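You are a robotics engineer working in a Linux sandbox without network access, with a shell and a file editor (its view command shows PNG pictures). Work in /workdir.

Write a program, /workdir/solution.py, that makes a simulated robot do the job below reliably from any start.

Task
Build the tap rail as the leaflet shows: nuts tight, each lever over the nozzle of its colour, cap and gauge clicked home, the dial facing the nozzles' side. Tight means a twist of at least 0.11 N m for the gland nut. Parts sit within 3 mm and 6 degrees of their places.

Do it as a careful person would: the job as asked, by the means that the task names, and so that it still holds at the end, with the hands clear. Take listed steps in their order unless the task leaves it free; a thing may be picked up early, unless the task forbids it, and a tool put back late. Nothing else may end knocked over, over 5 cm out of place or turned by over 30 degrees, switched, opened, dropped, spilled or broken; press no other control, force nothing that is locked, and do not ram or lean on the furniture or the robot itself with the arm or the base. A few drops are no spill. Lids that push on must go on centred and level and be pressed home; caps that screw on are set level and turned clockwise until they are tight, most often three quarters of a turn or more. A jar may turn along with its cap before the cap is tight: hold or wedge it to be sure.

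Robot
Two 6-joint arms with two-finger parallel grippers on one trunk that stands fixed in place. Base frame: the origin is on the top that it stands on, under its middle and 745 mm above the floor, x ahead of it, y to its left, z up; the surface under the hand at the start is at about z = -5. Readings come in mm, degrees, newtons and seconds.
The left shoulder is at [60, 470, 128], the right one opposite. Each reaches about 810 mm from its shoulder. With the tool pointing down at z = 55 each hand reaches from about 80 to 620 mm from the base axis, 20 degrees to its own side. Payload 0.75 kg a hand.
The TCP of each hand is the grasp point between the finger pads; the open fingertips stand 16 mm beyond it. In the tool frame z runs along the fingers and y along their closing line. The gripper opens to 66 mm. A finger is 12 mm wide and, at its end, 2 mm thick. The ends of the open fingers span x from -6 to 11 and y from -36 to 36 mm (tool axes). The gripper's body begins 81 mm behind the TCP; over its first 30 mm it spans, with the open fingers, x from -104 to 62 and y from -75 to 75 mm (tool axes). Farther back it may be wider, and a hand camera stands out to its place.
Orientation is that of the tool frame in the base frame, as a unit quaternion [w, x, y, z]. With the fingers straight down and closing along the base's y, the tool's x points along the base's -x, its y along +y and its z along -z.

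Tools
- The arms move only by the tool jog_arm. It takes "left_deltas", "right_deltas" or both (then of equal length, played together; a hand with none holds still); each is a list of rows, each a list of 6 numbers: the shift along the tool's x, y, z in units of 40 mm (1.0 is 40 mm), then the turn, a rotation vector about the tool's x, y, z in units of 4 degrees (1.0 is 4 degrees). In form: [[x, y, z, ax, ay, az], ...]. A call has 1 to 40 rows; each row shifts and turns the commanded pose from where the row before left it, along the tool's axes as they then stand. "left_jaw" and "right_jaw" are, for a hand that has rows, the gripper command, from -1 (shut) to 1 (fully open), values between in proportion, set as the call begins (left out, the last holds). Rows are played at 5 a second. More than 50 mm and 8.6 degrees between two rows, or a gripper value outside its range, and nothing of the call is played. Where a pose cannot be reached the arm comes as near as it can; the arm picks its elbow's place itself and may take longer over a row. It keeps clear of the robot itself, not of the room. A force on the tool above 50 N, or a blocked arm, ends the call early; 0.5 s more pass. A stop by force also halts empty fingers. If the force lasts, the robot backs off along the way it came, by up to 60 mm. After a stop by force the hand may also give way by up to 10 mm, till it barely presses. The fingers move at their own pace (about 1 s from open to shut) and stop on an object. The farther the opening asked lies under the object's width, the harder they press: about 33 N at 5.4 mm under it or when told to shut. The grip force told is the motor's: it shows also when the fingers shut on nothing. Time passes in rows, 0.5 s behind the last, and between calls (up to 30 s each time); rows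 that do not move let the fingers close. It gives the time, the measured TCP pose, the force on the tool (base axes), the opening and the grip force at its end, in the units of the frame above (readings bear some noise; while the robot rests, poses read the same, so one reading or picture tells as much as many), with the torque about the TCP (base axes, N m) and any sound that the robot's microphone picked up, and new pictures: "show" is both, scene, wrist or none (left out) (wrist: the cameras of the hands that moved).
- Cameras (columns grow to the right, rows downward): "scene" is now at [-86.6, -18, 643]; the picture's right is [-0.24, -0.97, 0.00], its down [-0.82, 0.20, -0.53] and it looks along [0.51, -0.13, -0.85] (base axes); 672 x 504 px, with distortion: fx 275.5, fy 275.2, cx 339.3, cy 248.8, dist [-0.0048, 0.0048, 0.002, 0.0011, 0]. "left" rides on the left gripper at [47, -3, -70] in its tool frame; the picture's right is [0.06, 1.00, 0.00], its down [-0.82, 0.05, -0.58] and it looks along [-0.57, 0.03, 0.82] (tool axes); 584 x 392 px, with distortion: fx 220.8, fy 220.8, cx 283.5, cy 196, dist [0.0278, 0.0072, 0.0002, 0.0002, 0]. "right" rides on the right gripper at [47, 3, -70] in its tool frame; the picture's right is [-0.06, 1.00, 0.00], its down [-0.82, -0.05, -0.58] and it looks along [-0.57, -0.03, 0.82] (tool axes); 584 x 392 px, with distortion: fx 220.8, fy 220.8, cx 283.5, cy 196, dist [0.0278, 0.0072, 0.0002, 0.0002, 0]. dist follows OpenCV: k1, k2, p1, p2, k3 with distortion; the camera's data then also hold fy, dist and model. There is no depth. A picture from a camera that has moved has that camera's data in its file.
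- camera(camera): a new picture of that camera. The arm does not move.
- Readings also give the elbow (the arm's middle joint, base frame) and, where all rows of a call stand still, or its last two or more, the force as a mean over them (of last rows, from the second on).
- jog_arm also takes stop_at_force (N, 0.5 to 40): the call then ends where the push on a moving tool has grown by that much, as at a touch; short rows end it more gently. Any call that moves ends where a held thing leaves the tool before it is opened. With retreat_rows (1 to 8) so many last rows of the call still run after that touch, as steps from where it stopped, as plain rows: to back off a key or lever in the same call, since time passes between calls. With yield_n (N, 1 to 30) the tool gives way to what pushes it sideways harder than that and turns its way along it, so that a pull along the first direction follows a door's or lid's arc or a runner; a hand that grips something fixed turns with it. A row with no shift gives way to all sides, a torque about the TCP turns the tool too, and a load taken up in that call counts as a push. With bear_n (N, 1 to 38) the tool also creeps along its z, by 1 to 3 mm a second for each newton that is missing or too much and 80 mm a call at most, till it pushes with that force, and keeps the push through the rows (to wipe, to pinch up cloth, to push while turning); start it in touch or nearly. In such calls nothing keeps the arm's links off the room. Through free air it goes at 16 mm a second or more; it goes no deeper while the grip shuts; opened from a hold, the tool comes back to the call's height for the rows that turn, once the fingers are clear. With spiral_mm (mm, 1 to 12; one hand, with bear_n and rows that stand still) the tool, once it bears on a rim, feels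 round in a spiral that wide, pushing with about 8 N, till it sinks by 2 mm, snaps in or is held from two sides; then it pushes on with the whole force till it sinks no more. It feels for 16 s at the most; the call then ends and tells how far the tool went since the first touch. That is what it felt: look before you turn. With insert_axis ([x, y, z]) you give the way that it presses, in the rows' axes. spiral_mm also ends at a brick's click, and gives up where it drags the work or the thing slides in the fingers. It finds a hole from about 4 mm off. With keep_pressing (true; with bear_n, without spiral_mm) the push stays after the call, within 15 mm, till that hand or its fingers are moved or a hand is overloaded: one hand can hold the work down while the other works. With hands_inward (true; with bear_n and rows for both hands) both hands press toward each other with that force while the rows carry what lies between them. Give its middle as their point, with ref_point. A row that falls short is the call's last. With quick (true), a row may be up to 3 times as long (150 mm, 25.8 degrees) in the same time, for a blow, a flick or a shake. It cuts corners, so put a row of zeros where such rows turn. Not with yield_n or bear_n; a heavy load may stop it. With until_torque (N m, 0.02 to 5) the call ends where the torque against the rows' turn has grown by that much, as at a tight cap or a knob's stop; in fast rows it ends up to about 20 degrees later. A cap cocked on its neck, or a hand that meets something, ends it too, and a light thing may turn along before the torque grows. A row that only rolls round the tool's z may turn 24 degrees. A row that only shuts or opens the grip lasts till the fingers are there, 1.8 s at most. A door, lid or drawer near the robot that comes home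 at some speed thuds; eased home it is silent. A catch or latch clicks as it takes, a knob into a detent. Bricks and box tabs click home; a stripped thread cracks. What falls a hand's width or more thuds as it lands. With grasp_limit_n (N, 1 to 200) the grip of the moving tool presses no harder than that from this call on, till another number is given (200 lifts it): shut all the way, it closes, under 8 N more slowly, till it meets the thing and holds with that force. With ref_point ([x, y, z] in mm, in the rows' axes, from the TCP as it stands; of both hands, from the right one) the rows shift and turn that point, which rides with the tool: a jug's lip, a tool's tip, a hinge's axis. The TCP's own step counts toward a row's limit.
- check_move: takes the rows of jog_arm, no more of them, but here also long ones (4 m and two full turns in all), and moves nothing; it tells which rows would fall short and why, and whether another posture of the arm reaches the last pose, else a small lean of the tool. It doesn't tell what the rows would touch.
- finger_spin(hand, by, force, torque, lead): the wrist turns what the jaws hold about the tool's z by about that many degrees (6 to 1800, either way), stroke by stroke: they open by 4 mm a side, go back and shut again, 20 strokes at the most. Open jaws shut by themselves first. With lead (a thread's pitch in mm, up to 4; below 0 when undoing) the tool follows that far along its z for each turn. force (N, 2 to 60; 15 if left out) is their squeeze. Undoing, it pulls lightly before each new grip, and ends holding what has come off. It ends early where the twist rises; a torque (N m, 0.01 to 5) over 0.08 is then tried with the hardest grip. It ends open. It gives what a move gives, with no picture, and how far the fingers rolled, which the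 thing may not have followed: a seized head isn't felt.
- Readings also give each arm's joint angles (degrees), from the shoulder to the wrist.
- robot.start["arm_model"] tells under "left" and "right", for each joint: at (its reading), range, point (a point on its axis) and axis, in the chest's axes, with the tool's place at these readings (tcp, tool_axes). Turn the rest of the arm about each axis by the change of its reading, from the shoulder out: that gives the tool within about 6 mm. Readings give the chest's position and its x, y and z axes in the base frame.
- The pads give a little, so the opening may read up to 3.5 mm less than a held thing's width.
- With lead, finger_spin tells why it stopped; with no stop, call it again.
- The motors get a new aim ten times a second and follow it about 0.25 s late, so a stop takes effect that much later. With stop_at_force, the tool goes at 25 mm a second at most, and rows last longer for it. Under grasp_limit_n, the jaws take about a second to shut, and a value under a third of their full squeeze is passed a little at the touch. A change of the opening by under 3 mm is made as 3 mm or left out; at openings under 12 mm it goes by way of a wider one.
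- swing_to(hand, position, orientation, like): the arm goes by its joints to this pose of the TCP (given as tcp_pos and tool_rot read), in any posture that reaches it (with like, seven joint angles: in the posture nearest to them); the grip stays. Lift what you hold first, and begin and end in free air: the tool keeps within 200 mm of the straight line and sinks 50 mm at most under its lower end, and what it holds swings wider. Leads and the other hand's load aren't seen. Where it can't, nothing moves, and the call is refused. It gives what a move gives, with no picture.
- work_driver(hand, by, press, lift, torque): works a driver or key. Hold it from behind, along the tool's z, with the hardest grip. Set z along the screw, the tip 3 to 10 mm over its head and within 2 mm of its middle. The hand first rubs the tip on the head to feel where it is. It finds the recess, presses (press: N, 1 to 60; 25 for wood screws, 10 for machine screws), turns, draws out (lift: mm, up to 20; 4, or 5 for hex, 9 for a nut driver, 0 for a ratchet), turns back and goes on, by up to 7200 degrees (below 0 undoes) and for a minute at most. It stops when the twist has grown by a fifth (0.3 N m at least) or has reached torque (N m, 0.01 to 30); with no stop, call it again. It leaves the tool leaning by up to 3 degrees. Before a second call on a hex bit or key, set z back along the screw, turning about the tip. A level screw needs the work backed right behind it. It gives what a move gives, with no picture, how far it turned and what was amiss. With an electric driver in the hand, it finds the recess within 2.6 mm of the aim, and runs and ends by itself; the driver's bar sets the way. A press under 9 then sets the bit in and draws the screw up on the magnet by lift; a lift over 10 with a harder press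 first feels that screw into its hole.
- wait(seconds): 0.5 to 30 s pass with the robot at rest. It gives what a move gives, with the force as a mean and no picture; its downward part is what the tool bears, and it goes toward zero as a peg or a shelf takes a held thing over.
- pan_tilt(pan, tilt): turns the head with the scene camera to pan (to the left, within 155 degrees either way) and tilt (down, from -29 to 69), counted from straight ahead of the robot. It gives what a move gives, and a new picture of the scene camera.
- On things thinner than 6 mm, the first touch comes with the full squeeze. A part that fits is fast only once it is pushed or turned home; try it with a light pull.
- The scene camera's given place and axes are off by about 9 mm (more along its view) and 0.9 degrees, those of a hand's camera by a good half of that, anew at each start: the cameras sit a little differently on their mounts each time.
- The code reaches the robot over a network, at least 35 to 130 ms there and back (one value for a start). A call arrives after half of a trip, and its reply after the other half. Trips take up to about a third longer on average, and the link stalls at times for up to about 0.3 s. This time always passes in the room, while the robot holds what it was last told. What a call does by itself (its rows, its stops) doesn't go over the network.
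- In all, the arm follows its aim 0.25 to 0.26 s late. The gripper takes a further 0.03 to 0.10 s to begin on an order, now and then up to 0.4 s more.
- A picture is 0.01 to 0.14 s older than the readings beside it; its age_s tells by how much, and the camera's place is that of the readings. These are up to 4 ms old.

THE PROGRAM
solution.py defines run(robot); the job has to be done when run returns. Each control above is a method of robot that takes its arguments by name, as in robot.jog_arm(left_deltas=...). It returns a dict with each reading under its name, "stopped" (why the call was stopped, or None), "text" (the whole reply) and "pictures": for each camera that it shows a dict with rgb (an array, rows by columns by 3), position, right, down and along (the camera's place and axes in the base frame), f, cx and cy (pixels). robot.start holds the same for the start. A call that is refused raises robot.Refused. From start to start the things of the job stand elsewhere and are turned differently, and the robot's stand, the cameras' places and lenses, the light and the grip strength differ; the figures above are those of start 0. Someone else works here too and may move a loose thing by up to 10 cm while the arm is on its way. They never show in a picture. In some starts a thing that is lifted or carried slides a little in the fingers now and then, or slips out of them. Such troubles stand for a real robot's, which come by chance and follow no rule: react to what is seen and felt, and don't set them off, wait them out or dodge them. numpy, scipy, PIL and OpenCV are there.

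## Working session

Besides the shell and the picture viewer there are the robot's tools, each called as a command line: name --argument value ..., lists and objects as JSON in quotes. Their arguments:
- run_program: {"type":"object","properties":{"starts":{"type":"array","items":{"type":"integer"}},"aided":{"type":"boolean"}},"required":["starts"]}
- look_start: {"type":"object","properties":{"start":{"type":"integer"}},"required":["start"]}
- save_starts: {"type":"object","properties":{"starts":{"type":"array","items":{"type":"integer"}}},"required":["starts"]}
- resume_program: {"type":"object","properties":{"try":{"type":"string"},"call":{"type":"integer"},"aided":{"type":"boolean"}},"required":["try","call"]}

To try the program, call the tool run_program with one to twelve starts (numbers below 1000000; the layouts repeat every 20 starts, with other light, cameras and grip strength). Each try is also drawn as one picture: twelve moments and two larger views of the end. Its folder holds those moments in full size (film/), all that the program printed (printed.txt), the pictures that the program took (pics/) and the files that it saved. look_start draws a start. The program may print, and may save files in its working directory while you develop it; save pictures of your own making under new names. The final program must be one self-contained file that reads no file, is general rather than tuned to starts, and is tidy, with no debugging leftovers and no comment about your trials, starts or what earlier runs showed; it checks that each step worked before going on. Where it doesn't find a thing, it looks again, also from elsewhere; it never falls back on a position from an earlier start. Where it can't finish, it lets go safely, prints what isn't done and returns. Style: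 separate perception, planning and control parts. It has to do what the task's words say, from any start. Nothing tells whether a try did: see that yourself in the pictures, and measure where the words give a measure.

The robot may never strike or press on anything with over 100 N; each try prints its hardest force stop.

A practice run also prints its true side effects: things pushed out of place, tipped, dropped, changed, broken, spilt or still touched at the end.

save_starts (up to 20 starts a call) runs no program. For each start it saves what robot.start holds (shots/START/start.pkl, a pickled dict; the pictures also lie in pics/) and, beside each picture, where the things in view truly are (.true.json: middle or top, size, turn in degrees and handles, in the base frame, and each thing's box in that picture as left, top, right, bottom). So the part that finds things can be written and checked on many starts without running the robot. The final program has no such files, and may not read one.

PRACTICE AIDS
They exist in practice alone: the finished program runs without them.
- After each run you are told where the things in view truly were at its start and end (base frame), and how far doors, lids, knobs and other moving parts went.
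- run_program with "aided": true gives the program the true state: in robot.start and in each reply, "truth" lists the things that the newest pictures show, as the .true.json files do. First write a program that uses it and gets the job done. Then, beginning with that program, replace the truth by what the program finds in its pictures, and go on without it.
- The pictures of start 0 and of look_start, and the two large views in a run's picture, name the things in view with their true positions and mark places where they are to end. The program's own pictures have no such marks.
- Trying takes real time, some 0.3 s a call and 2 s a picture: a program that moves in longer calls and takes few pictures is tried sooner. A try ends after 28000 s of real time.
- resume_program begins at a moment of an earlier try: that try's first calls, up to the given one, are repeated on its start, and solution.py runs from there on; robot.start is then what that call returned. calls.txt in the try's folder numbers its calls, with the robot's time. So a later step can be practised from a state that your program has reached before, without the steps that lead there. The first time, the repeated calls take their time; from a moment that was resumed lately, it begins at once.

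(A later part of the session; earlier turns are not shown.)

```bash
cd /workdir && cat src/60_paths.py src/65_grips.py src/70_arm.py
```

```text
# ----------------------------------------------------------------------------
# Planning: free ways for an arm, places to look from, and grasps.
# ----------------------------------------------------------------------------

def straight_path(linkage, joints, tool):
    start = linkage.tool(joints)
    step = difference(tool, start)
    count = math.ceil(max(np.linalg.norm(step[:3]) / 8, np.linalg.norm(step[3:]) / 4, 1))
    return [linkage.joints(nudge(start, step * (k + 1) / count)) for k in range(count)]


def polar(linkage, joints):
    """A posture as waist angle, the wrist's reach and height, and the hand's three angles."""
    wrist = linkage.frames(joints)[4][:3, 3] - linkage.shoulder
    return np.array([joints[0], math.hypot(*wrist[:2]), wrist[2], joints[3], joints[[1, 2, 4]].sum(), joints[5]])


def from_polar(linkage, values):
    waist, reach, height, forearm, pitch, roll = values
    reach = min(reach, math.sqrt(594 ** 2 - height ** 2))
    wrist = linkage.shoulder + rotation(Z * waist) @ (reach, 0, height)
    _, shoulder, elbow = linkage.joints(pose(wrist - Z * linkage.HAND, DOWN))[:3]
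    return np.array([waist, shoulder, elbow, forearm, np.clip(pitch - shoulder - elbow, 14, 120), roll])


class Space:
    """The room that is left for one arm, with its fingers at some opening and what they hold."""

    def __init__(self, linkage, obstacles, opening, load=np.zeros((0, 3))):
        self.linkage, self.obstacles = linkage, obstacles
        self.balls = np.vstack([hand_balls(opening), np.c_[load, np.zeros(len(load))]])

    def gaps(self, joints):
        frames = self.linkage.frames(joints)
        hand = apply(frames[-1] @ shift(0, 0, self.linkage.HAND), self.balls[:, :3])
        forearm = apply(frames[3], np.outer([130, 190, 250], Z))
        elbow = apply(frames[1], (0, 0, 300))
        return self.obstacles.clearance(np.vstack([hand, forearm, elbow])) - np.r_[self.balls[:, 3], 35, 35, 40, 25]

    def gap(self, joints):
        return float(self.gaps(joints).min())

    def route(self, start, end, margin=14.0):
        """The lowest way from one posture to another that keeps clear, or the one that comes nearest to it."""
        a, b = polar(self.linkage, start), polar(self.linkage, end)
        first, last = min(self.gap(start), margin) - 1, min(self.gap(end), margin) - 1
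        best, best_lack = None, np.inf
        for rise, inward in (0, 0), (25, 0), (55, 0), (90, 0), (90, 110), (140, 60), (140, 200), (200, 200):
            over = [np.r_[p[0], max(p[1] - inward, min(p[1], 260)), min(max(a[2], b[2]) + rise, 430), p[3:]]
                    for p in (a, b)]
            path, corners = [], [a] + (over if rise else []) + [b]
            for p, q in zip(corners, corners[1:]):
                count = math.ceil(np.abs((q - p) / [2.5, 18, 12, 7, 5, 12]).max() + 1e-6)
                path += [from_polar(self.linkage, p + (q - p) * (k + 1) / count) for k in range(count)]
            path[-1] = end
            index = np.arange(len(path))
            wanted = np.minimum(np.minimum(first + 4 * (index + 1), last + 4 * index[::-1]), margin)
            lack = max(want - self.gap(joints) for want, joints in zip(wanted, path))
            if lack <= 0:
                return path
            if lack < best_lack:
                best, best_lack = path, lack
        return best if best_lack < margin / 2 else None


def viewpoint(mount, target, yaw, away, lean=(0, 0), dip=14.0):
    """The tool pose whose camera, away mm from target, sees it dip degrees off the tool's axis."""
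    matrix = rotation(np.r_[lean, 0]) @ rotation(Z * yaw) @ DOWN
    sight = matrix @ (-math.sin(math.radians(dip)), 0, math.cos(math.radians(dip)))
    return pose(target - away * sight - matrix @ mount[:3, 3], matrix)


STANDOFF, LIFT, HOVER = 70.0, 60.0, 16.0

# A grip has the tool's poses in the part's frame at the depths that are possible, the best first.
Grip = collections.namedtuple("Grip", "hold tools")
Move = collections.namedtuple("Move", "side hold tool opening target seat cost")


def pinch(point, closing, approach, depth):
    """The tool's pose whose fingertips reach by depth beyond a point."""
    axes = np.c_[np.cross(closing, approach), closing, approach]
    return pose(point + axes @ (-PAD_X, 0, depth - FINGERTIP), axes)


def grips_from_above(shape, holds, up):
    """The grips in which the fingers meet the part only at the hold; up is in the part's frame."""
    result = []
    for hold in holds:
        balls = hand_balls(hold.width + 1)
        closings, spins = [X], [turn(Z, heading(up) + angle) for angle in range(0, 360, 15)]
        if hold.closing is not None:
            closings, spins = [hold.closing, -hold.closing], [np.eye(4)]
        for closing, angle in itertools.product(closings, range(0, 360, 5)):
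            approach = rotation(closing * angle) @ np.roll(closing, 1)
            tools = [pinch(hold.point, closing, approach, depth) for depth in hold.depths]
            tools = [tool for tool in tools if (shape.clearance(apply(tool, balls[:, :3])) - balls[:, 3]).min() > -1]
            result += [Grip(hold, spin @ np.array(tools)) for spin in spins
                       if tools and up @ spin[:3, :3] @ approach < -0.5 and abs(up @ spin[:3, :3] @ closing) < 0.65]
    return result


class Planner:
    """Chooses the arm and the grip that take a part to a pose, by way of other places if need be."""

    def __init__(self, kind, bench, obstacles):
        self.kind, self.bench, self.obstacles = kind, bench, obstacles
        self.linkages = {side: Linkage(side) for side in obstacles}
        self.spaces, self.squeezes = {}, {}

    def strain(self, side, tools, rise):
        """The cost of each pose, endless where the arm can't reach it, or back off or rise from it."""
        linkage = self.linkages[side]
        poses = tools, tools @ shift(0, 0, -STANDOFF), shift(0, 0, rise) @ tools
        margin = np.min([linkage.margin(linkage.joints(each)) for each in poses], axis=0)
        tilt = np.degrees(np.arccos(np.clip(-tools[..., 2, 2], -1, 1)))
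        cost = ((10 - margin).clip(0) / 6) ** 2 + (tilt / 25) ** 2 + (4 * tools[..., 2, 1]) ** 2
        return np.where(margin > 0.5, cost, np.inf)

    def squeeze(self, side, tool, opening):
        """The cost of the hand's nearness to other things on its way in to a pose, endless if it touches."""
        key = side, opening, np.rint(tool * [40, 40, 40, 2]).astype(int).tobytes()
        if key not in self.squeezes:
            if key[:2] not in self.spaces:
                self.spaces[key[:2]] = Space(self.linkages[side], self.obstacles[side], opening)
            space, cost = self.spaces[key[:2]], 0.0
            for back in 0, 8, 22, 45, STANDOFF:
                gaps = space.gaps(space.linkage.joints(tool @ shift(0, 0, -back)))
                cost += np.inf if gaps.min() < 0.7 else ((4 - gaps).clip(0) ** 2).sum() / 80
                if cost == np.inf:
                    break
            self.squeezes[key] = cost
        return self.squeezes[key]

    def entry(self, side, tool, hold):
        """The cost and the opening with which the fingers best come down around a hold."""
        for extra, penalty in (16, 0), (8, 1.5):
            opening = min(hold.width + extra, FULL_OPENING)
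            cost = self.squeeze(side, tool, opening) + penalty
            if cost < np.inf:
                break
        return cost, opening

    def move(self, place, targets, holds, seat=None, extras=0.0, most_roll=360.0):
        """The best move from place to any of the targets, each of which has its extra cost, or None."""
        grips = grips_from_above(self.kind.shape, holds, place[2, :3])
        if not grips or not len(targets):
            return None
        tools, costs = np.array([grip.tools[0] for grip in grips]), []
        starts, ends = place @ tools, np.array(targets)[:, None] @ tools
        rise = LIFT if seat is None else seat.rim + HOVER - seat.home
        for side, linkage in self.linkages.items():
            roll = np.abs(linkage.joints(ends)[..., 5] - linkage.joints(starts)[:, 5])
            costs.append(self.strain(side, starts, LIFT) + 1.5 * self.strain(side, ends, rise)
                         + np.where(roll < most_roll, roll / 600, np.inf)
                         + [2.0 * grip.hold.rough for grip in grips] + np.reshape(extras, (-1, 1)))
        costs, moves = np.array(costs), []
        for index in zip(*np.unravel_index(np.argsort(costs, axis=None)[:20000], costs.shape)):
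            if len(moves) == 60 or costs[index] >= min((move.cost for move in moves), default=np.inf):
                break
            side, target, grip = list(self.linkages)[index[0]], targets[index[1]], grips[index[2]]
            for rank, tool in enumerate(grip.tools):
                cost, opening = self.entry(side, place @ tool, grip.hold)
                if cost < np.inf:
                    cost += self.squeeze(side, shift(0, 0, 1) @ target @ tool, grip.hold.width + 10)
                if cost < np.inf:
                    moves.append(Move(side, grip.hold, tool, opening, target, seat, costs[index] + cost + 1.2 * rank))
                    break
        return min(moves, key=lambda move: move.cost, default=None)

    def best_target(self, side, part, targets, rise, extras=0.0):
        """The target that the arm best reaches with the part as it holds it, or None."""
        tools = np.array(targets) @ inverse(part.grasp)
        costs = self.strain(side, tools, rise) + extras
        for k in np.argsort(costs):
            if costs[k] < np.inf and self.squeeze(side, shift(0, 0, 5) @ tools[k], part.hold.width + 10) < np.inf:
                return targets[k]
        return None

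    def free_spots(self, near):
        """Some level spots with room around them: those that both arms reach best, and those nearest to a point."""
        floor = apply(self.bench.frame, grid(240, 440, 20))
        spots = np.vstack([floor, floor + BOARD_TOP * Z])
        obstacles = next(iter(self.obstacles.values()))
        for offset in grid(42, 42, 14):
            if np.linalg.norm(offset) < self.kind.radius + 8:
                spots = spots[obstacles.clearance(spots + offset - 2 * Z) < 0]
            spots = spots[obstacles.clearance(spots + offset + 7 * Z) > 6.5]
        spots = spots[obstacles.clearance(spots + 170 * Z) > 85]
        reach = np.max([np.linalg.norm(spots - linkage.shoulder, axis=1) for linkage in self.linkages.values()], axis=0)
        chosen = []
        for order, count in (reach, 7), (np.linalg.norm(spots - near, axis=1), 10):
            for spot in spots[np.argsort(order)]:
                if len(chosen) < count and all(distance(spot, other) > 55 for other in chosen):
                    chosen.append(spot)
        return chosen

    def stages(self, near):
        """Groups of poses in which the part can be left for a while, each with its seat if it needs one."""
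        if self.kind is GAUGE:
            x, y, _, _, top = HOLDERS["right"][0]
            holder = Seat(GAUGE, self.bench.boards["right"], x, y, top, BOARD_TOP, 1.0)
            yield [holder.pose(yaw) for yaw in range(0, 360, 10)], holder
        spots = self.free_spots(near)
        for rest in self.kind.rests:
            yield [self.kind.standing(yaw @ rest @ twin, spot) for spot in spots for yaw in yaws(30)
                   for twin in self.kind.twins[:1 if self.kind.round else 2]], None

    def first_move(self, place, targets, seat, extras):
        """The first of the moves that bring the part into its seat, or None."""
        best = self._chain(place, (targets, seat, extras), 0)
        for stops, limit in (1, 14), (2, np.inf):
            if best is None or best.cost > limit:
                moves = best, self._chain(place, (targets, seat, extras), stops)
                best = min(filter(None, moves), key=lambda move: move.cost, default=None)
        return best

    def _chain(self, place, goal, stops):
        """The first move of a way with so many stops, with the cost of the whole way."""
        targets, seat, extras = goal
        if not stops:
            return self.move(place, targets, [hold for hold in self.kind.holds if not hold.rough], seat, extras)
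        shoulder = min((linkage.shoulder for linkage in self.linkages.values()),
                       key=lambda point: distance(point, targets[0][:3, 3]))
        for stages, holder in self.stages(place[:3, 3]):
            for _ in range(3):
                far = [(max(distance(stage[:2, 3], shoulder[:2]) - 500, 0) / 50) ** 2 for stage in stages]
                move = self.move(place, stages, self.kind.holds, holder, far)
                if move is None:
                    break
                onward = self._chain(move.target, goal, stops - 1)
                if onward is not None:
                    return move._replace(cost=0.5 * move.cost + onward.cost + 3)
                stages = [stage for stage in stages if np.abs(difference(stage, move.target)).max() > 50]
        return None


# ----------------------------------------------------------------------------
# Control: the arms, with their soft and sticky joints.
# ----------------------------------------------------------------------------

class Setback(Exception):
    """A step didn't go as planned; looking again and another attempt may mend it."""


class Link:
    """The robot, the last readings that it gave, and the number of clicks that it has heard."""

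    def __init__(self, robot):
        self.robot, self.reading, self.clicks = robot, robot.start, 0

    def call(self, control, **arguments):
        try:
            reply = getattr(self.robot, control)(**arguments)
        except self.robot.Refused as refusal:
            raise Setback(f"{control} was refused: {refusal}") from refusal
        if "left_tcp_pos" in reply:
            self.reading = reply
        self.clicks += any(sound in str(reply.get("heard")) for sound in ("snap", "click"))
        return reply


class Arm:
    """Moves one arm to true joint angles by aiming past them as far as weight and friction need."""

    STIFFNESS = np.array([0.75, 4.4, 3.9, 0.18, 0.65, 0.18])
    BRISK, STEADY, SLOW = 40.0, 14.0, 3.0

    def __init__(self, link, side):
        self.link, self.side, self.linkage = link, side, Linkage(side)
        camera = stated_camera_pose(link.robot.start["pictures"][side])
        self.calibration = Calibration(self.linkage, inverse(self.stated_tool) @ camera)
        self.aim, self.goal = self.read, self.joints
        self.way, self.trim, self.push = np.zeros(6), np.zeros(6), np.zeros(6)
        self.load, self.last_view = None, None

    def _reading(self, name):
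        return self.link.reading[f"{self.side}_{name}"]

    @property
    def stated_tool(self):
        return pose(self._reading("tcp_pos"), Rotation.from_quat(np.roll(self._reading("tool_rot"), -1)).as_matrix())

    @property
    def read(self):
        return self.linkage.joints(self.stated_tool)

    @property
    def joints(self):
        return self.calibration.true(self.read)

    @property
    def tool(self):
        return self.linkage.tool(self.joints)

    @property
    def opening(self):
        return float(self._reading("gripper_width"))

    @property
    def force(self):
        return np.array(self._reading("ft_force"), float)

    @property
    def twist(self):
        """The torque against a clockwise turn, seen from above."""
        return float(self._reading("wrist_torque")[2])

    def view(self, reply=None):
        """The view of the hand's camera in the last reply, or a new one."""
        reply = reply or self.link.call("camera", camera=self.side)
        self.last_view = View(reply["pictures"][self.side], self.calibration.camera(self.read), self.read)
        mask_fingers(self.last_view, self.tool, self.opening)
        return self.last_view

    def take_over(self):
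        """Commands the pose that the arm has, so that the command is known."""
        self.aim = self.read
        tool, flip = self.linkage.tool(self.aim), self.linkage.sign
        like = np.insert(self.aim * [flip, 1, 1, flip, 1, flip], 2, 0)
        quaternion = np.roll(Rotation.from_matrix(tool[:3, :3]).as_quat(), 1)
        self.link.call("swing_to", hand=self.side, position=tool[:3, 3].tolist(),
                       orientation=quaternion.tolist(), like=like.tolist())
        self.goal, self.way, self.trim, self.push = self.joints, np.zeros(6), np.zeros(6), np.zeros(6)

    def _aim_for(self, joints, push):
        sag = self.linkage.sag(joints)
        droop = np.array([0, -1.75 * sag[1], -0.52, 0, 0, 0])
        friction = np.array([0.11, 0.22 + abs(sag[1]), 0.42, 0.13, 0.2, 0.17])
        torque = self.linkage.jacobian(joints).T @ np.r_[np.degrees(push[:3]) / 1000, push[3:]]
        return self.calibration.read(joints) + droop + friction * self.way + self.trim + torque / self.STIFFNESS

    def _rows_to(self, aim):
        step = inverse(self.linkage.tool(self.aim)) @ self.linkage.tool(aim)
        row = np.r_[step[:3, 3] / 40, rotation_vector(step) / 4]
        if np.linalg.norm(row[:3]) > 1.2 or np.linalg.norm(row[3:]) > 2.1:
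            return self._rows_to((self.aim + aim) / 2) + self._rows_to(aim)
        self.aim = aim
        return [row.tolist()]

    def _play(self, rows, opening=None, **options):
        if opening is not None:
            options[f"{self.side}_jaw"] = float(np.clip(2 * opening / FULL_OPENING - 1, -1, 1))
        for first in range(0, len(rows), 40):
            reply = self.link.call("jog_arm", **{f"{self.side}_deltas": rows[first:first + 40]}, **options)
            if reply["stopped"] or "out of reach" in reply["text"]:
                self.aim, self.goal = self.read, self.joints
                self.way, self.trim, self.push = np.zeros(6), np.zeros(6), np.zeros(6)
                raise Setback(f"the {self.side} arm was stopped: {reply['stopped'] or 'out of reach'}")
        return reply

    def follow(self, path, pace=BRISK, push=np.zeros(6), rest=0, **options):
        """Goes through these joint angles at up to pace mm a row, while its push (N, N m) changes to push."""
        path = np.vstack([self.goal, path])
        tools = [self.linkage.tool(joints) for joints in path]
        steps = np.array([difference(b, a) for a, b in zip(tools, tools[1:])])
        lengths = np.maximum(np.linalg.norm(steps[:, :3], axis=1), 5 * np.linalg.norm(steps[:, 3:], axis=1))
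        marks = np.r_[0, np.cumsum(lengths + 1e-6)]
        effort = max(marks[-1], np.linalg.norm((push - self.push) * [1, 1, 1, 50, 50, 50]))
        for count in itertools.count(1):
            speeds = np.minimum(np.minimum(np.arange(count), np.arange(count)[::-1]) + 1, 3) * pace / 3
            if speeds.sum() >= effort:
                break
        rows = []
        for share in np.cumsum(speeds) / speeds.sum():
            joints = np.array([np.interp(share * marks[-1], marks, column) for column in path.T])
            self.way = np.clip(self.way + (joints - self.goal) / 0.15, -1, 1)
            self.goal = joints
            rows += self._rows_to(self._aim_for(joints, self.push + share * (push - self.push)))
        self.push = push
        return self._play(rows + [[0.0] * 6] * rest, **options)

    def slide(self, tool, pace=STEADY, **options):
        """Takes the tool to this pose in a straight line."""
        return self.follow(straight_path(self.linkage, self.goal, tool), pace, **options)

    def steer(self, tolerance, point=FINGERTIP * Z, tries=4):
        """Works a point of the tool up to where it should be, mostly by the wrist, which sticks least."""
        goal = self.linkage.tool(self.goal) @ pose(point)
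        slope = carry(goal[:3, :3] @ point) @ self.linkage.jacobian(self.goal)
        for _ in range(tries):
            error = difference(goal, self.tool @ pose(point))
            rows, joints = ([0, 1, 5], [3, 4, 5]) if abs(error[2]) < 1.6 else ([0, 1, 2, 5], [1, 3, 4, 5])
            if len(rows) == 3 and np.linalg.norm(error[:2]) < tolerance:
                break
            step = np.linalg.pinv(slope[np.ix_(rows, joints)], 0.02) @ error[rows].clip(-4, 4)
            self.trim[joints] += 0.7 * step.clip(-1.5, 1.5)
            self.way[joints] = np.clip(self.way[joints] + step / 0.15, -1, 1)
            self.follow([self.goal], self.SLOW)

    def relax(self):
        """Aims at the posture that the arm has, so that it presses on nothing."""
        self.goal, self.way, self.trim, self.push = self.joints, np.zeros(6), np.zeros(6), np.zeros(6)
        return self.follow([self.goal])

    def grip(self, opening, **options):
        rows = 2 + math.ceil(abs(self.opening - opening) / 16)
        return self._play([[0.0] * 6] * rows, opening, **options)
```

```bash
cd /workdir && cat src/80_crew.py src/85_hands.py
```

```text
class Crew:
    """Both arms at one bench: one works while the other keeps out of its way."""

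    def __init__(self, robot):
        self.link = Link(robot)
        self.arms = {side: Arm(self.link, side) for side in ("left", "right")}
        self.bench, self.busy = None, None

    @staticmethod
    def parking(sign):
        return pose((255, -405 * sign, 280), DOWN)

    def nearest_arms(self, point):
        return sorted(self.arms.values(), key=lambda arm: distance(arm.linkage.shoulder, point))

    def obstacles(self, arm, without=None):
        """What the arm must keep clear of: the things on the bench and the other arm's parked hand."""
        obstacles = robot_shape() if self.bench is None else self.bench.obstacles(without)
        obstacles.box((-130, -85, -260), (70, 85, 20), self.parking(-arm.linkage.sign))
        return obstacles

    def space(self, arm, opening):
        load = np.zeros((0, 3)) if arm.load is None else apply(arm.load.grasp, arm.load.shape.points[::3])
        return Space(arm.linkage, self.obstacles(arm, arm.load), opening, load)

    def planner(self, part):
        return Planner(part.kind, self.bench, {side: self.obstacles(arm, part) for side, arm in self.arms.items()})

    def travel(self, arm, tool, opening=None, **options):
        """Takes the tool to this pose by a free way, after the other arm has made room."""
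        if self.busy not in (None, arm):
            self.park(self.busy)
        self.busy, arm.trim = arm, np.zeros(6)
        path = self.space(arm, max(arm.opening, opening or 0)).route(arm.goal, arm.linkage.joints(tool))
        if path is None:
            raise Setback(f"no free way for the {arm.side} arm")
        return arm.follow(path, opening=opening, **options)

    def park(self, arm):
        self.travel(arm, self.parking(arm.linkage.sign))
        self.busy = None

    def look_from(self, arm, tool, opening=None):
        return arm.view(self.travel(arm, tool, opening, rest=1, show="wrist"))


class Lookout:
    """Moves the cameras about to calibrate the arms and to find the things on the bench."""

    def __init__(self, crew):
        self.crew, self.survey = crew, Survey(arm.calibration for arm in crew.arms.values())

    @property
    def bench(self):
        return self.crew.bench

    def choose_view(self, arm, target, wishes):
        """The first of the wished (wrist roll, distance, outward lean, sideways lean) that the arm can take."""
        space, outward = self.crew.space(arm, FULL_OPENING), unit((target - arm.linkage.shoulder) * [1, 1, 0])
        for roll, away, out, side in wishes:
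            lean = side * outward + out * np.cross(outward, Z)
            tool = viewpoint(arm.calibration.mount, target, heading(outward) - roll, away, lean[:2])
            joints = arm.linkage.joints(tool)
            if arm.linkage.margin(joints) > 0 and space.gap(joints) > 22:
                return tool
        return None

    def look_with_head(self):
        for pan, tilt in (0, 58), (10, 52), (-10, 52), (0, 64):
            reply = self.crew.link.call("pan_tilt", pan=pan, tilt=tilt)
            self.crew.bench = first_look(View(reply["pictures"]["scene"]))
            if self.bench is not None:
                return
        raise Setback("the rail and the parts boards are not in view")

    def calibrate_mount(self, arm):
        for opening in (44, FULL_OPENING):
            view = View(arm.grip(opening, show="wrist")["pictures"][arm.side], arm.calibration.mount)
            found = find_fingers(view, arm.opening)
            if found.support > 0.7:
                self.survey.add(arm.calibration, None, None, view, found)

    def sight(self, arm, landmark, view, reach, headings=(-3, 0, 3)):
        """Fits a landmark in a view and lets the survey learn from it."""
        view = view.seen_from(arm.calibration.camera(view.joints))
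        found = find_near(landmark.shape, view, landmark.pose, reach, headings)
        if found.support < 0.55 or found.length < 500:
            return False
        if landmark not in self.survey.landmarks:
            landmark.pose = landmark.guess = level(found.pose, self.bench.table)
        self.survey.add(arm.calibration, view.joints, landmark, view, found)
        return True

    def calibrate(self, arm):
        """Views of the rail from many postures, which show how the joints' readings are off."""
        rail, views = self.bench.rail, []
        self.calibrate_mount(arm)
        postures = [(90, 240, 0, 0), (150, 190, 10, 18), (40, 190, 25, 0), (0, 180, 8, -18),
                    (-50, 170, 0, 0), (-100, 200, 25, 12), (-150, 170, 5, -8), (-80, 150, 0, 0)]
        for roll, away, out, side in postures:
            wishes = [(roll, away + farther, out + more, side) for more in range(0, 41, 5) for farther in (0, 30)]
            tool = self.choose_view(arm, apply(rail.pose, (0, 0, BAR_TOP)), wishes)
            if tool is not None:
                view = self.crew.look_from(arm, tool, FULL_OPENING)
                headings = (-3, 0, 3) if rail in self.survey.landmarks else (-4, 0, 4, 176, 180, 184)
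                if self.sight(arm, rail, view, 12 if len(views) >= 3 else 42, headings):
                    views.append(view)
        dbg("calibrated", arm.side, len(views), arm.calibration.values)
        if len(views) < 4:
            raise Setback(f"the {arm.side} hand's camera doesn't find the rail")
        return views

    def scan(self, arm, middle, half_size):
        """Views that between them show each spot of a square of the table twice, as far as the arm can."""
        obstacles, spots = self.bench.obstacles(), middle + grid(half_size, half_size, 30)
        spots = spots[obstacles.clearance(spots + 60 * Z) > 0]
        sights = []
        for target, roll in itertools.product(middle + grid(half_size, half_size, 70), (-90, 0, 90)):
            tool = self.choose_view(arm, target, [(roll, 270, out, 0) for out in (0, 12, -12, 24)])
            if tool is not None:
                view = arm.last_view.seen_from(tool @ arm.calibration.mount)
                clear = np.all([view.shows(view.project(spots + 25 * way)) for way in (X, -X, Y, -Y)], axis=0)
                sights.append((tool, view.sharpness(spots) * clear * ~obstacles.hides(spots, view.eye)))
        need, chosen = np.full(len(spots), 1.6), []
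        while sights:
            tool, shown = sights.pop(np.argmax([np.minimum(need, shown).sum() for _, shown in sights]))
            if np.minimum(need, shown).mean() < 0.04:
                break
            need = (need - shown).clip(0)
            chosen.append(tool)
        chosen.sort(key=lambda tool: arm.linkage.joints(tool)[5])
        return [self.crew.look_from(arm, tool, FULL_OPENING) for tool in chosen]

    def survey_board(self, arm):
        """Finds the arm's parts board and the leaflet exactly, and the parts on and around the board."""
        board, leaflet = self.bench.boards[arm.side], self.bench.leaflet
        views = self.scan(arm, apply(board.pose, BOARD_TOP * Z), 200)
        prior, guess = spread([15, 15, 0.1, 0.1, 0.1, 3]), level(board.pose, self.bench.table)
        starts = [likely_places(board.shape, views, [guess @ yaw], grid(24, 24, 4), 1, slack=4)[0] for yaw in yaws(90)]
        fits = [fit(board.shape, views, start, prior, WIDE[2:]) for start in starts]
        self.bench.move(board, max(fits, key=lambda found: found.support).pose)
        seen = sum(self.sight(arm, board, view, 6, [0]) for view in views)
        views = [view.seen_from(arm.calibration.camera(view.joints)) for view in views]
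        found = fit(leaflet.shape, views, level(leaflet.pose, self.bench.table), prior, (20, 16) + WIDE)
        self.bench.move(leaflet, found.pose)
        dbg("board", arm.side, [found.support for found in fits], seen, "of", len(views), "leaflet", found.support)
        self.gather(views)

    def examine(self, spot, views):
        """Takes a close look at a spot, and notes the part that is there, if any."""
        known = self.bench.obstacles()
        arms = self.crew.nearest_arms(spot)
        for arm in sorted(arms, key=lambda arm: arm is not self.crew.busy or distance(arm.linkage.shoulder, spot) > 540):
            roll = np.clip(arm.goal[5], -100, 100)
            wishes = [(roll + other, away, out, 0) for away in (155, 185, 215) for out in (0, 15, -15, 30)
                      for other in (0, 40, -40, 80, -80, 180)]
            tool = self.choose_view(arm, spot + 25 * Z, wishes)
            if tool is not None:
                views = views + [anchored(self.crew.look_from(arm, tool, FULL_OPENING), known)]
                break
        found = identify(list(KIT), views, spot, known)
        if found is None:
            return None
        self.bench.parts.append(Part(found.kind, found.pose))
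        dbg_part("found", self.bench.parts[-1], views[-1], found)
        return self.bench.parts[-1]

    def gather(self, views):
        """Forgets the loose parts that the views show to be gone, and examines whatever else they show."""
        known = self.bench.obstacles()
        views = [anchored(view, known) for view in views]
        for part in [part for part in self.bench.parts if part.seat is None]:
            near = [view for view in best_views(views, part.middle, 3) if view.sharpness(part.middle[None]) > 0.9]
            if len(near) > 1:
                found = Scene(near, self.bench.obstacles(part), part.middle).refine(part.kind, [part.pose])
                if found.quality < 0.3:
                    dbg("gone", part.kind.name, found.quality)
                    self.bench.parts.remove(part)
        traces, failures = Traces(views, self.bench), 0
        while failures < 2:
            spot, amount = traces.strongest()
            if amount < (12 if self.bench.missing() else 45):
                break
            part = self.examine(spot, views)
            if part is None:
                failures += amount < 45
            else:
                traces.explain(part)

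    def search(self, kind, last_seen):
        """Looks for a part: where it was last seen, then around the boards and the rail, then everywhere."""
        middles = [apply(board.pose, (0, 0, 0)) for board in self.bench.boards.values()]
        areas = [] if last_seen is None else [(last_seen, 130), (last_seen, 240)]
        areas[1:1] = [(spot, 0) for spot in self.bench.hiding_places()]
        areas += [(middle, 280) for middle in [*middles, self.bench.rail.pose[:3, 3]]]
        views = []
        for middle, half_size in areas:
            spot = np.r_[middle[:2], self.bench.table]
            if half_size:
                views = self.scan(self.crew.nearest_arms(spot)[0], spot + BOARD_TOP * Z, half_size)
                self.gather(views)
            else:
                self.examine(spot, views)
            if kind not in self.bench.missing():
                return
        raise Setback(f"no {kind.name} is to be found")


class Handler:
    """Picks parts up, carries them, and sets, turns and presses them into place."""

    HOPS = [(0, 0)] * 2 + [(radius * math.cos(angle), radius * math.sin(angle))
                           for radius, count in ((1.0, 6), (1.9, 8)) for angle in np.arange(count) * 2 * np.pi / count]

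    def __init__(self, crew):
        self.crew, self.bench, self.last_seen = crew, crew.bench, {}

    def lose(self, part, how):
        """Forgets where a part is, so that it will be looked for."""
        self.bench.parts.remove(part)
        self.last_seen[part.kind] = part.middle
        raise Setback(f"the {part.kind.name} {how}")

    def locate(self, part, view, tipping=None):
        """Corrects a part's pose by a close view. Returns its pose as the arm that took the view reckons it."""
        known = self.bench.obstacles(part)
        if part.seat is None:
            true_view = anchored(view, known)
        else:
            true_view = view.seen_from(inverse(self.sight_base(part.seat.base, view)) @ view.pose)
        flat = angle_between(part.pose[2, :3], part.kind.settled(part.pose)[2, :3]) < 2
        found = refind(part, true_view, known, tipping or (0.5 if flat else 5))
        dbg_part("locate", part, true_view, found)
        if found.quality < 0.42:
            self.lose(part, "is no longer where it was")
        part.pose = found.pose
        return view.pose @ inverse(true_view.pose) @ part.pose

    def sight_base(self, base, view, held=None):
        """Finds the rail or a board in a close view. Returns the map from the bench to the arm's reckoning."""
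        shape = Shape().add(base.shape)
        for part in self.bench.seated_on(base):
            shape.add(part.shape, inverse(base.pose) @ part.pose, edges=part.kind is NUT and part.fast)
        found = fit(shape, [view], base.pose, spread([2, 2, 2, 0.4, 0.4, 0.5]), NEAR, held)
        if found.support < 0.55:
            found = max(found, find_near(shape, view, base.pose, 15, clutter=held), key=lambda other: other.support)
        dbg_fit("base", shape, view, found, base.pose)
        if found.support < 0.45:
            raise Setback("the rail or a board is no longer where it was")
        self.bench.move(base, found.pose)
        return found.pose @ inverse(base.pose)

    def reach(self, part, move):
        """Brings the open fingers around a part, looking on the way in."""
        arm = self.crew.arms[move.side]
        view = self.crew.look_from(arm, part.pose @ move.tool @ shift(0, 0, -STANDOFF), move.opening)
        tool = part.pose @ move.tool
        for back in 24, 8:
            before, seen = part.pose, self.locate(part, view)
            spin = turn(Z, -rotation_vector(inverse(before) @ part.pose)[2] * part.kind.round)
            grip = spin @ inverse(before) @ tool
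            tool = part.pose @ grip
            if angle_between(before[:3, 2], part.pose[:3, 2]) > 9:
                raise Setback(f"the {part.kind.name} lies otherwise than it seemed")
            reply = arm.slide(seen @ grip @ shift(0, 0, -back), rest=1, show="wrist" if back == 24 else "none")
            view = arm.view(reply) if back == 24 else None
        arm.steer(1.0, tries=2)
        arm.slide(seen @ grip, 7)
        arm.steer(0.7, tries=3)
        dbg_arm("reached", arm)
        return arm, seen

    def grasp(self, part, move):
        arm, seen = self.reach(part, move)
        arm.grip(0)
        dbg_arm("gripped", arm)
        if not -5 < arm.opening - move.hold.width < 3:
            self.withdraw(arm, move.opening)
            self.lose(part, "didn't come between the fingers as planned")
        part.hold, part.grasp, arm.load = move.hold, squared_up(inverse(arm.tool) @ seen, move.hold), part
        return arm, seen

    def withdraw(self, arm, opening, **options):
        """Opens the fingers and draws them back the way they came."""
        arm.relax()
        arm.grip(min(opening, FULL_OPENING))
        if arm.load is not None:
            arm.load.pose, arm.load.grasp, arm.load = arm.tool @ arm.load.grasp, None, None
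        return arm.slide(arm.linkage.tool(arm.goal) @ shift(0, 0, -STANDOFF), rest=1, **options)

    def check_load(self, arm, view):
        """Finds how the part now sits in the fingers."""
        part = arm.load
        found = find_in_hand(part, view.seen_from(arm.calibration.mount))
        dbg_part("in hand", part, view.seen_from(arm.calibration.mount), found)
        part.grasp, part.pose = found.pose, arm.tool @ found.pose
        self.check_grip(arm)
        if found.quality < 0.3:
            raise Setback(f"the {part.kind.name} has shifted in the fingers")

    def check_grip(self, arm):
        if arm.load is not None and arm.opening < 3:
            part, arm.load = arm.load, None
            part.pose = arm.tool @ part.grasp
            self.lose(part, "slipped out of the fingers")

    def pick(self, part, move):
        arm, _ = self.grasp(part, move)
        part.seat = None
        self.check_load(arm, arm.view(arm.slide(shift(0, 0, LIFT) @ arm.linkage.tool(arm.goal), rest=1, show="wrist")))
        return arm

    def lower(self, arm, target, start, free=np.inf, tolerance=0.0):
        """Lowers the load from start mm over a pose till it is there or stopped; tells how far over it that is."""
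        for wanted in np.arange(start - 3.5, -8, -3.5):
            arm.slide(shift(0, 0, wanted) @ target @ inverse(arm.load.grasp), 6)
            height = (arm.tool @ arm.load.grasp - target)[2, 3]
            dbg_step(arm, target, wanted)
            if height < 1.2 or height > wanted + 6:
                break
            if min(height, wanted) > free:
                arm.steer(tolerance, arm.load.grasp[:3, 3], 2)
        return height

    def put(self, arm, target):
        """Sets the load down on the table or a board."""
        part = arm.load
        view = self.crew.look_from(arm, shift(0, 0, LIFT) @ target @ inverse(part.grasp))
        self.check_load(arm, view)
        reckoned = view.pose @ inverse(anchored(view, self.bench.obstacles(part)).pose) @ target
        arm.slide(shift(0, 0, 7) @ reckoned @ inverse(part.grasp))
        self.lower(arm, reckoned, 7)
        reply = self.withdraw(arm, part.hold.width + 12, show="wrist")
        part.pose = target
        self.locate(part, arm.view(reply))

    def take_aim(self, arm, seat, yaw, view):
        """The seat's pose as the arm reckons it, from a view of the load over it."""
        self.check_load(arm, view)
        return self.sight_base(seat.base, view, Shape().add(arm.load.shape, arm.load.pose)) @ seat.pose(yaw)

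    def insert(self, arm, seat, yaw):
        """Lowers the load into a seat, trying all round it if it meets the rim. Returns the seat's reckoned pose."""
        part, depth = arm.load, seat.rim - seat.home
        view = self.crew.look_from(arm, shift(0, 0, depth + HOVER) @ seat.pose(yaw) @ inverse(part.grasp))
        target = self.take_aim(arm, seat, yaw, view)
        for attempt, hop in enumerate(self.HOPS):
            offset = shift(*np.multiply(hop, seat.play), depth + 4)
            if attempt in (0, 1, 4, 8, 12):
                view = arm.view(arm.slide(offset @ target @ inverse(part.grasp), 8, rest=1, show="wrist"))
                target = self.take_aim(arm, seat, yaw, view)
            arm.slide(offset @ target @ inverse(part.grasp), 6)
            arm.steer(0.3 * seat.play, part.grasp[:3, 3], 5)
            height = self.lower(arm, shift(0, 0, -depth - 4) @ offset @ target, depth + 4)
            if height < depth - 6:
                part.seat = seat
                return target
        raise Setback(f"the {part.kind.name} doesn't go into its seat")

    def rotate(self, arm, centre, angle):
        """Turns the tool about the upright through a point."""
        tool = arm.linkage.tool(arm.goal)
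        tools = [pose(centre, rotation(Z * share * angle)) @ pose(-centre) @ tool for share in np.linspace(0, 1, 16)[1:]]
        arm.follow(arm.linkage.joints(np.array(tools)), 20)

    def square(self, arm, target):
        """Turns the load in its seat till it heads like the target or one of its twins."""
        arm.relax()
        for _ in range(3):
            turns = [difference(target, arm.tool @ arm.load.grasp @ twin)[3:] for twin in arm.load.kind.twins]
            angle = min(turns, key=np.linalg.norm)[2]
            if abs(angle) < 0.5:
                break
            self.rotate(arm, target[:3, 3], angle)

    def leave(self, arm):
        """Lets go of the load in its seat and looks how it sits."""
        part = arm.load
        view = arm.view(self.withdraw(arm, part.hold.width + 12, show="wrist"))
        self.inspect(part, view)

    def inspect(self, part, view):
        yaw = part.seat.error(part)[5]
        part.pose = part.seat.pose(yaw)
        self.locate(part, view, 3)
        dbg("sits", part.kind.name, part.seat.error(part))

    def align(self, part):
        """Takes hold of a seated part and turns it to head as it should."""
        planner, holds = self.crew.planner(part), [hold for hold in part.kind.holds if not hold.rough]
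        target = part.pose @ pose(matrix=rotation(part.pose[2, :3] * -part.seat.error(part)[5]))
        move = planner.move(part.pose, [target], holds, most_roll=140)
        if move is None:
            raise Setback(f"the {part.kind.name} can't be turned")
        arm, seen = self.grasp(part, move)
        self.square(arm, seen @ inverse(part.pose) @ part.seat.pose())
        self.leave(arm)

    def bear_down(self, arm, most):
        """Pushes straight down, harder and harder, till a click is heard."""
        clicks = self.crew.link.clicks
        for force in range(5, most + 1, 4):
            arm.follow([arm.goal], 5, push=np.r_[-force * Z, 0, 0, 0])
            dbg_arm(f"press {force}", arm)
            if self.crew.link.clicks > clicks or np.linalg.norm(arm.force) > 42:
                break

    def press(self, part):
        """Presses on a seated part's top with the shut fingers."""
        top = (0, 0, part.shape.points[:, 2].max())
        move = self.crew.planner(part).move(part.pose, [part.pose], [Hold(top, None, 0, (-3,))], most_roll=30)
        if move is None:
            raise Setback(f"the {part.kind.name} can't be pressed")
        arm, _ = self.reach(part, move._replace(opening=0))
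        arm.slide(shift(0, 0, -5) @ arm.linkage.tool(arm.goal), 4)
        self.bear_down(arm, 45)
        arm.follow([arm.goal], 10)
        arm.slide(shift(0, 0, 12) @ arm.linkage.tool(arm.goal))
        self.inspect(part, arm.view(self.withdraw(arm, 50, show="wrist")))

    def screw_down(self, nut):
        """Turns a nut clockwise, stroke by stroke, till the wrist feels it tight."""
        arm, rolls = self.wrench(nut)
        grip = pose((0, 0, 10), DOWN)

        def posture(place, roll):
            return np.r_[arm.linkage.joints(level(place, place[2, 3]) @ grip)[:5], roll]

        view = self.crew.look_from(arm, shift(0, 0, 45) @ arm.linkage.tool(posture(nut.pose, rolls[0])), 50)
        place = self.sight_base(self.bench.rail, view) @ nut.seat.pose()
        for _ in range(math.ceil(1800 / (rolls[1] - rolls[0]))):
            arm.follow([posture(place, rolls[0])], arm.STEADY if arm.goal[5] < rolls[0] + 5 else 3 * arm.BRISK)
            arm.steer(0.6, 10 * Z, 3)
            arm.grip(0)
            nut.fast = self.stroke(arm, rolls[1])
            arm.grip(50)
            if nut.fast:
                break
            place = shift(0, 0, -THREAD_PITCH * (rolls[1] - rolls[0]) / 360) @ place
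        self.withdraw(arm, 50)
        if not nut.fast:
            raise Setback("the gland nut doesn't get tight")
        nut.pose = level(nut.seat.pose(), self.bench.table + NUT_DOWN)

    def wrench(self, nut):
        """The arm that can roll its hand farthest about a seated nut, and its first and last roll."""
        options = []
        for arm in self.crew.arms.values():
            space = Space(arm.linkage, self.crew.obstacles(arm, nut), 50)
            joints = arm.linkage.joints(nut.seat.pose() @ pose((0, 0, 10), DOWN))
            high = arm.linkage.joints(nut.seat.pose() @ pose((0, 0, 10 + STANDOFF), DOWN))
            margin = min(arm.linkage.margin(np.r_[each[:5], 0]) for each in (joints, high))
            free = [space.gap(np.r_[joints[:5], roll]) > 7 for roll in range(-160, 161, 10)]
            for is_free, run in itertools.groupby(range(-160, 161, 10), lambda roll: free[roll // 10 + 16]):
                first, *_, last = 2 * list(run)
                if is_free and margin > 0 and last - first >= 60:
                    options.append((last - first + 6 * min(margin, 30), arm.side, first, last))
        if not options:
            raise Setback("no hand can turn the gland nut")
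        _, side, first, last = max(options)
        return self.crew.arms[side], (first, last)

    def stroke(self, arm, last):
        """Rolls the hand on to the last roll, or till the nut is tight; tells whether it is."""
        arm.follow([np.r_[arm.goal[:5], last]], 25, until_torque=0.12)
        dbg_arm("stroke", arm)
        while arm.twist < TIGHT and arm.goal[5] < last + 5 and (arm.twist > 0.08 or arm.goal[5] < last - 1):
            arm.follow([arm.goal + [0, 0, 0, 0, 0, 2.5]])
            dbg_arm("more", arm)
        tight = arm.twist >= TIGHT
        if tight:
            arm.relax()
        return tight

    def put_away(self, arm):
        """Sets the load down wherever the arm can, so that it can be taken up afresh."""
        part, planner = arm.load, self.crew.planner(arm.load)
        part.seat = None
        arm.slide(shift(0, 0, 30) @ arm.linkage.tool(arm.goal))
        for stages, holder in planner.stages(part.middle):
            target = None if holder or not stages else planner.best_target(arm.side, part, stages, LIFT)
            if target is not None:
                return self.put(arm, target)
        spot = min(planner.free_spots(part.middle), key=lambda spot: distance(spot, arm.linkage.shoulder))
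        return self.put(arm, part.kind.standing(arm.tool @ part.grasp, spot))
```

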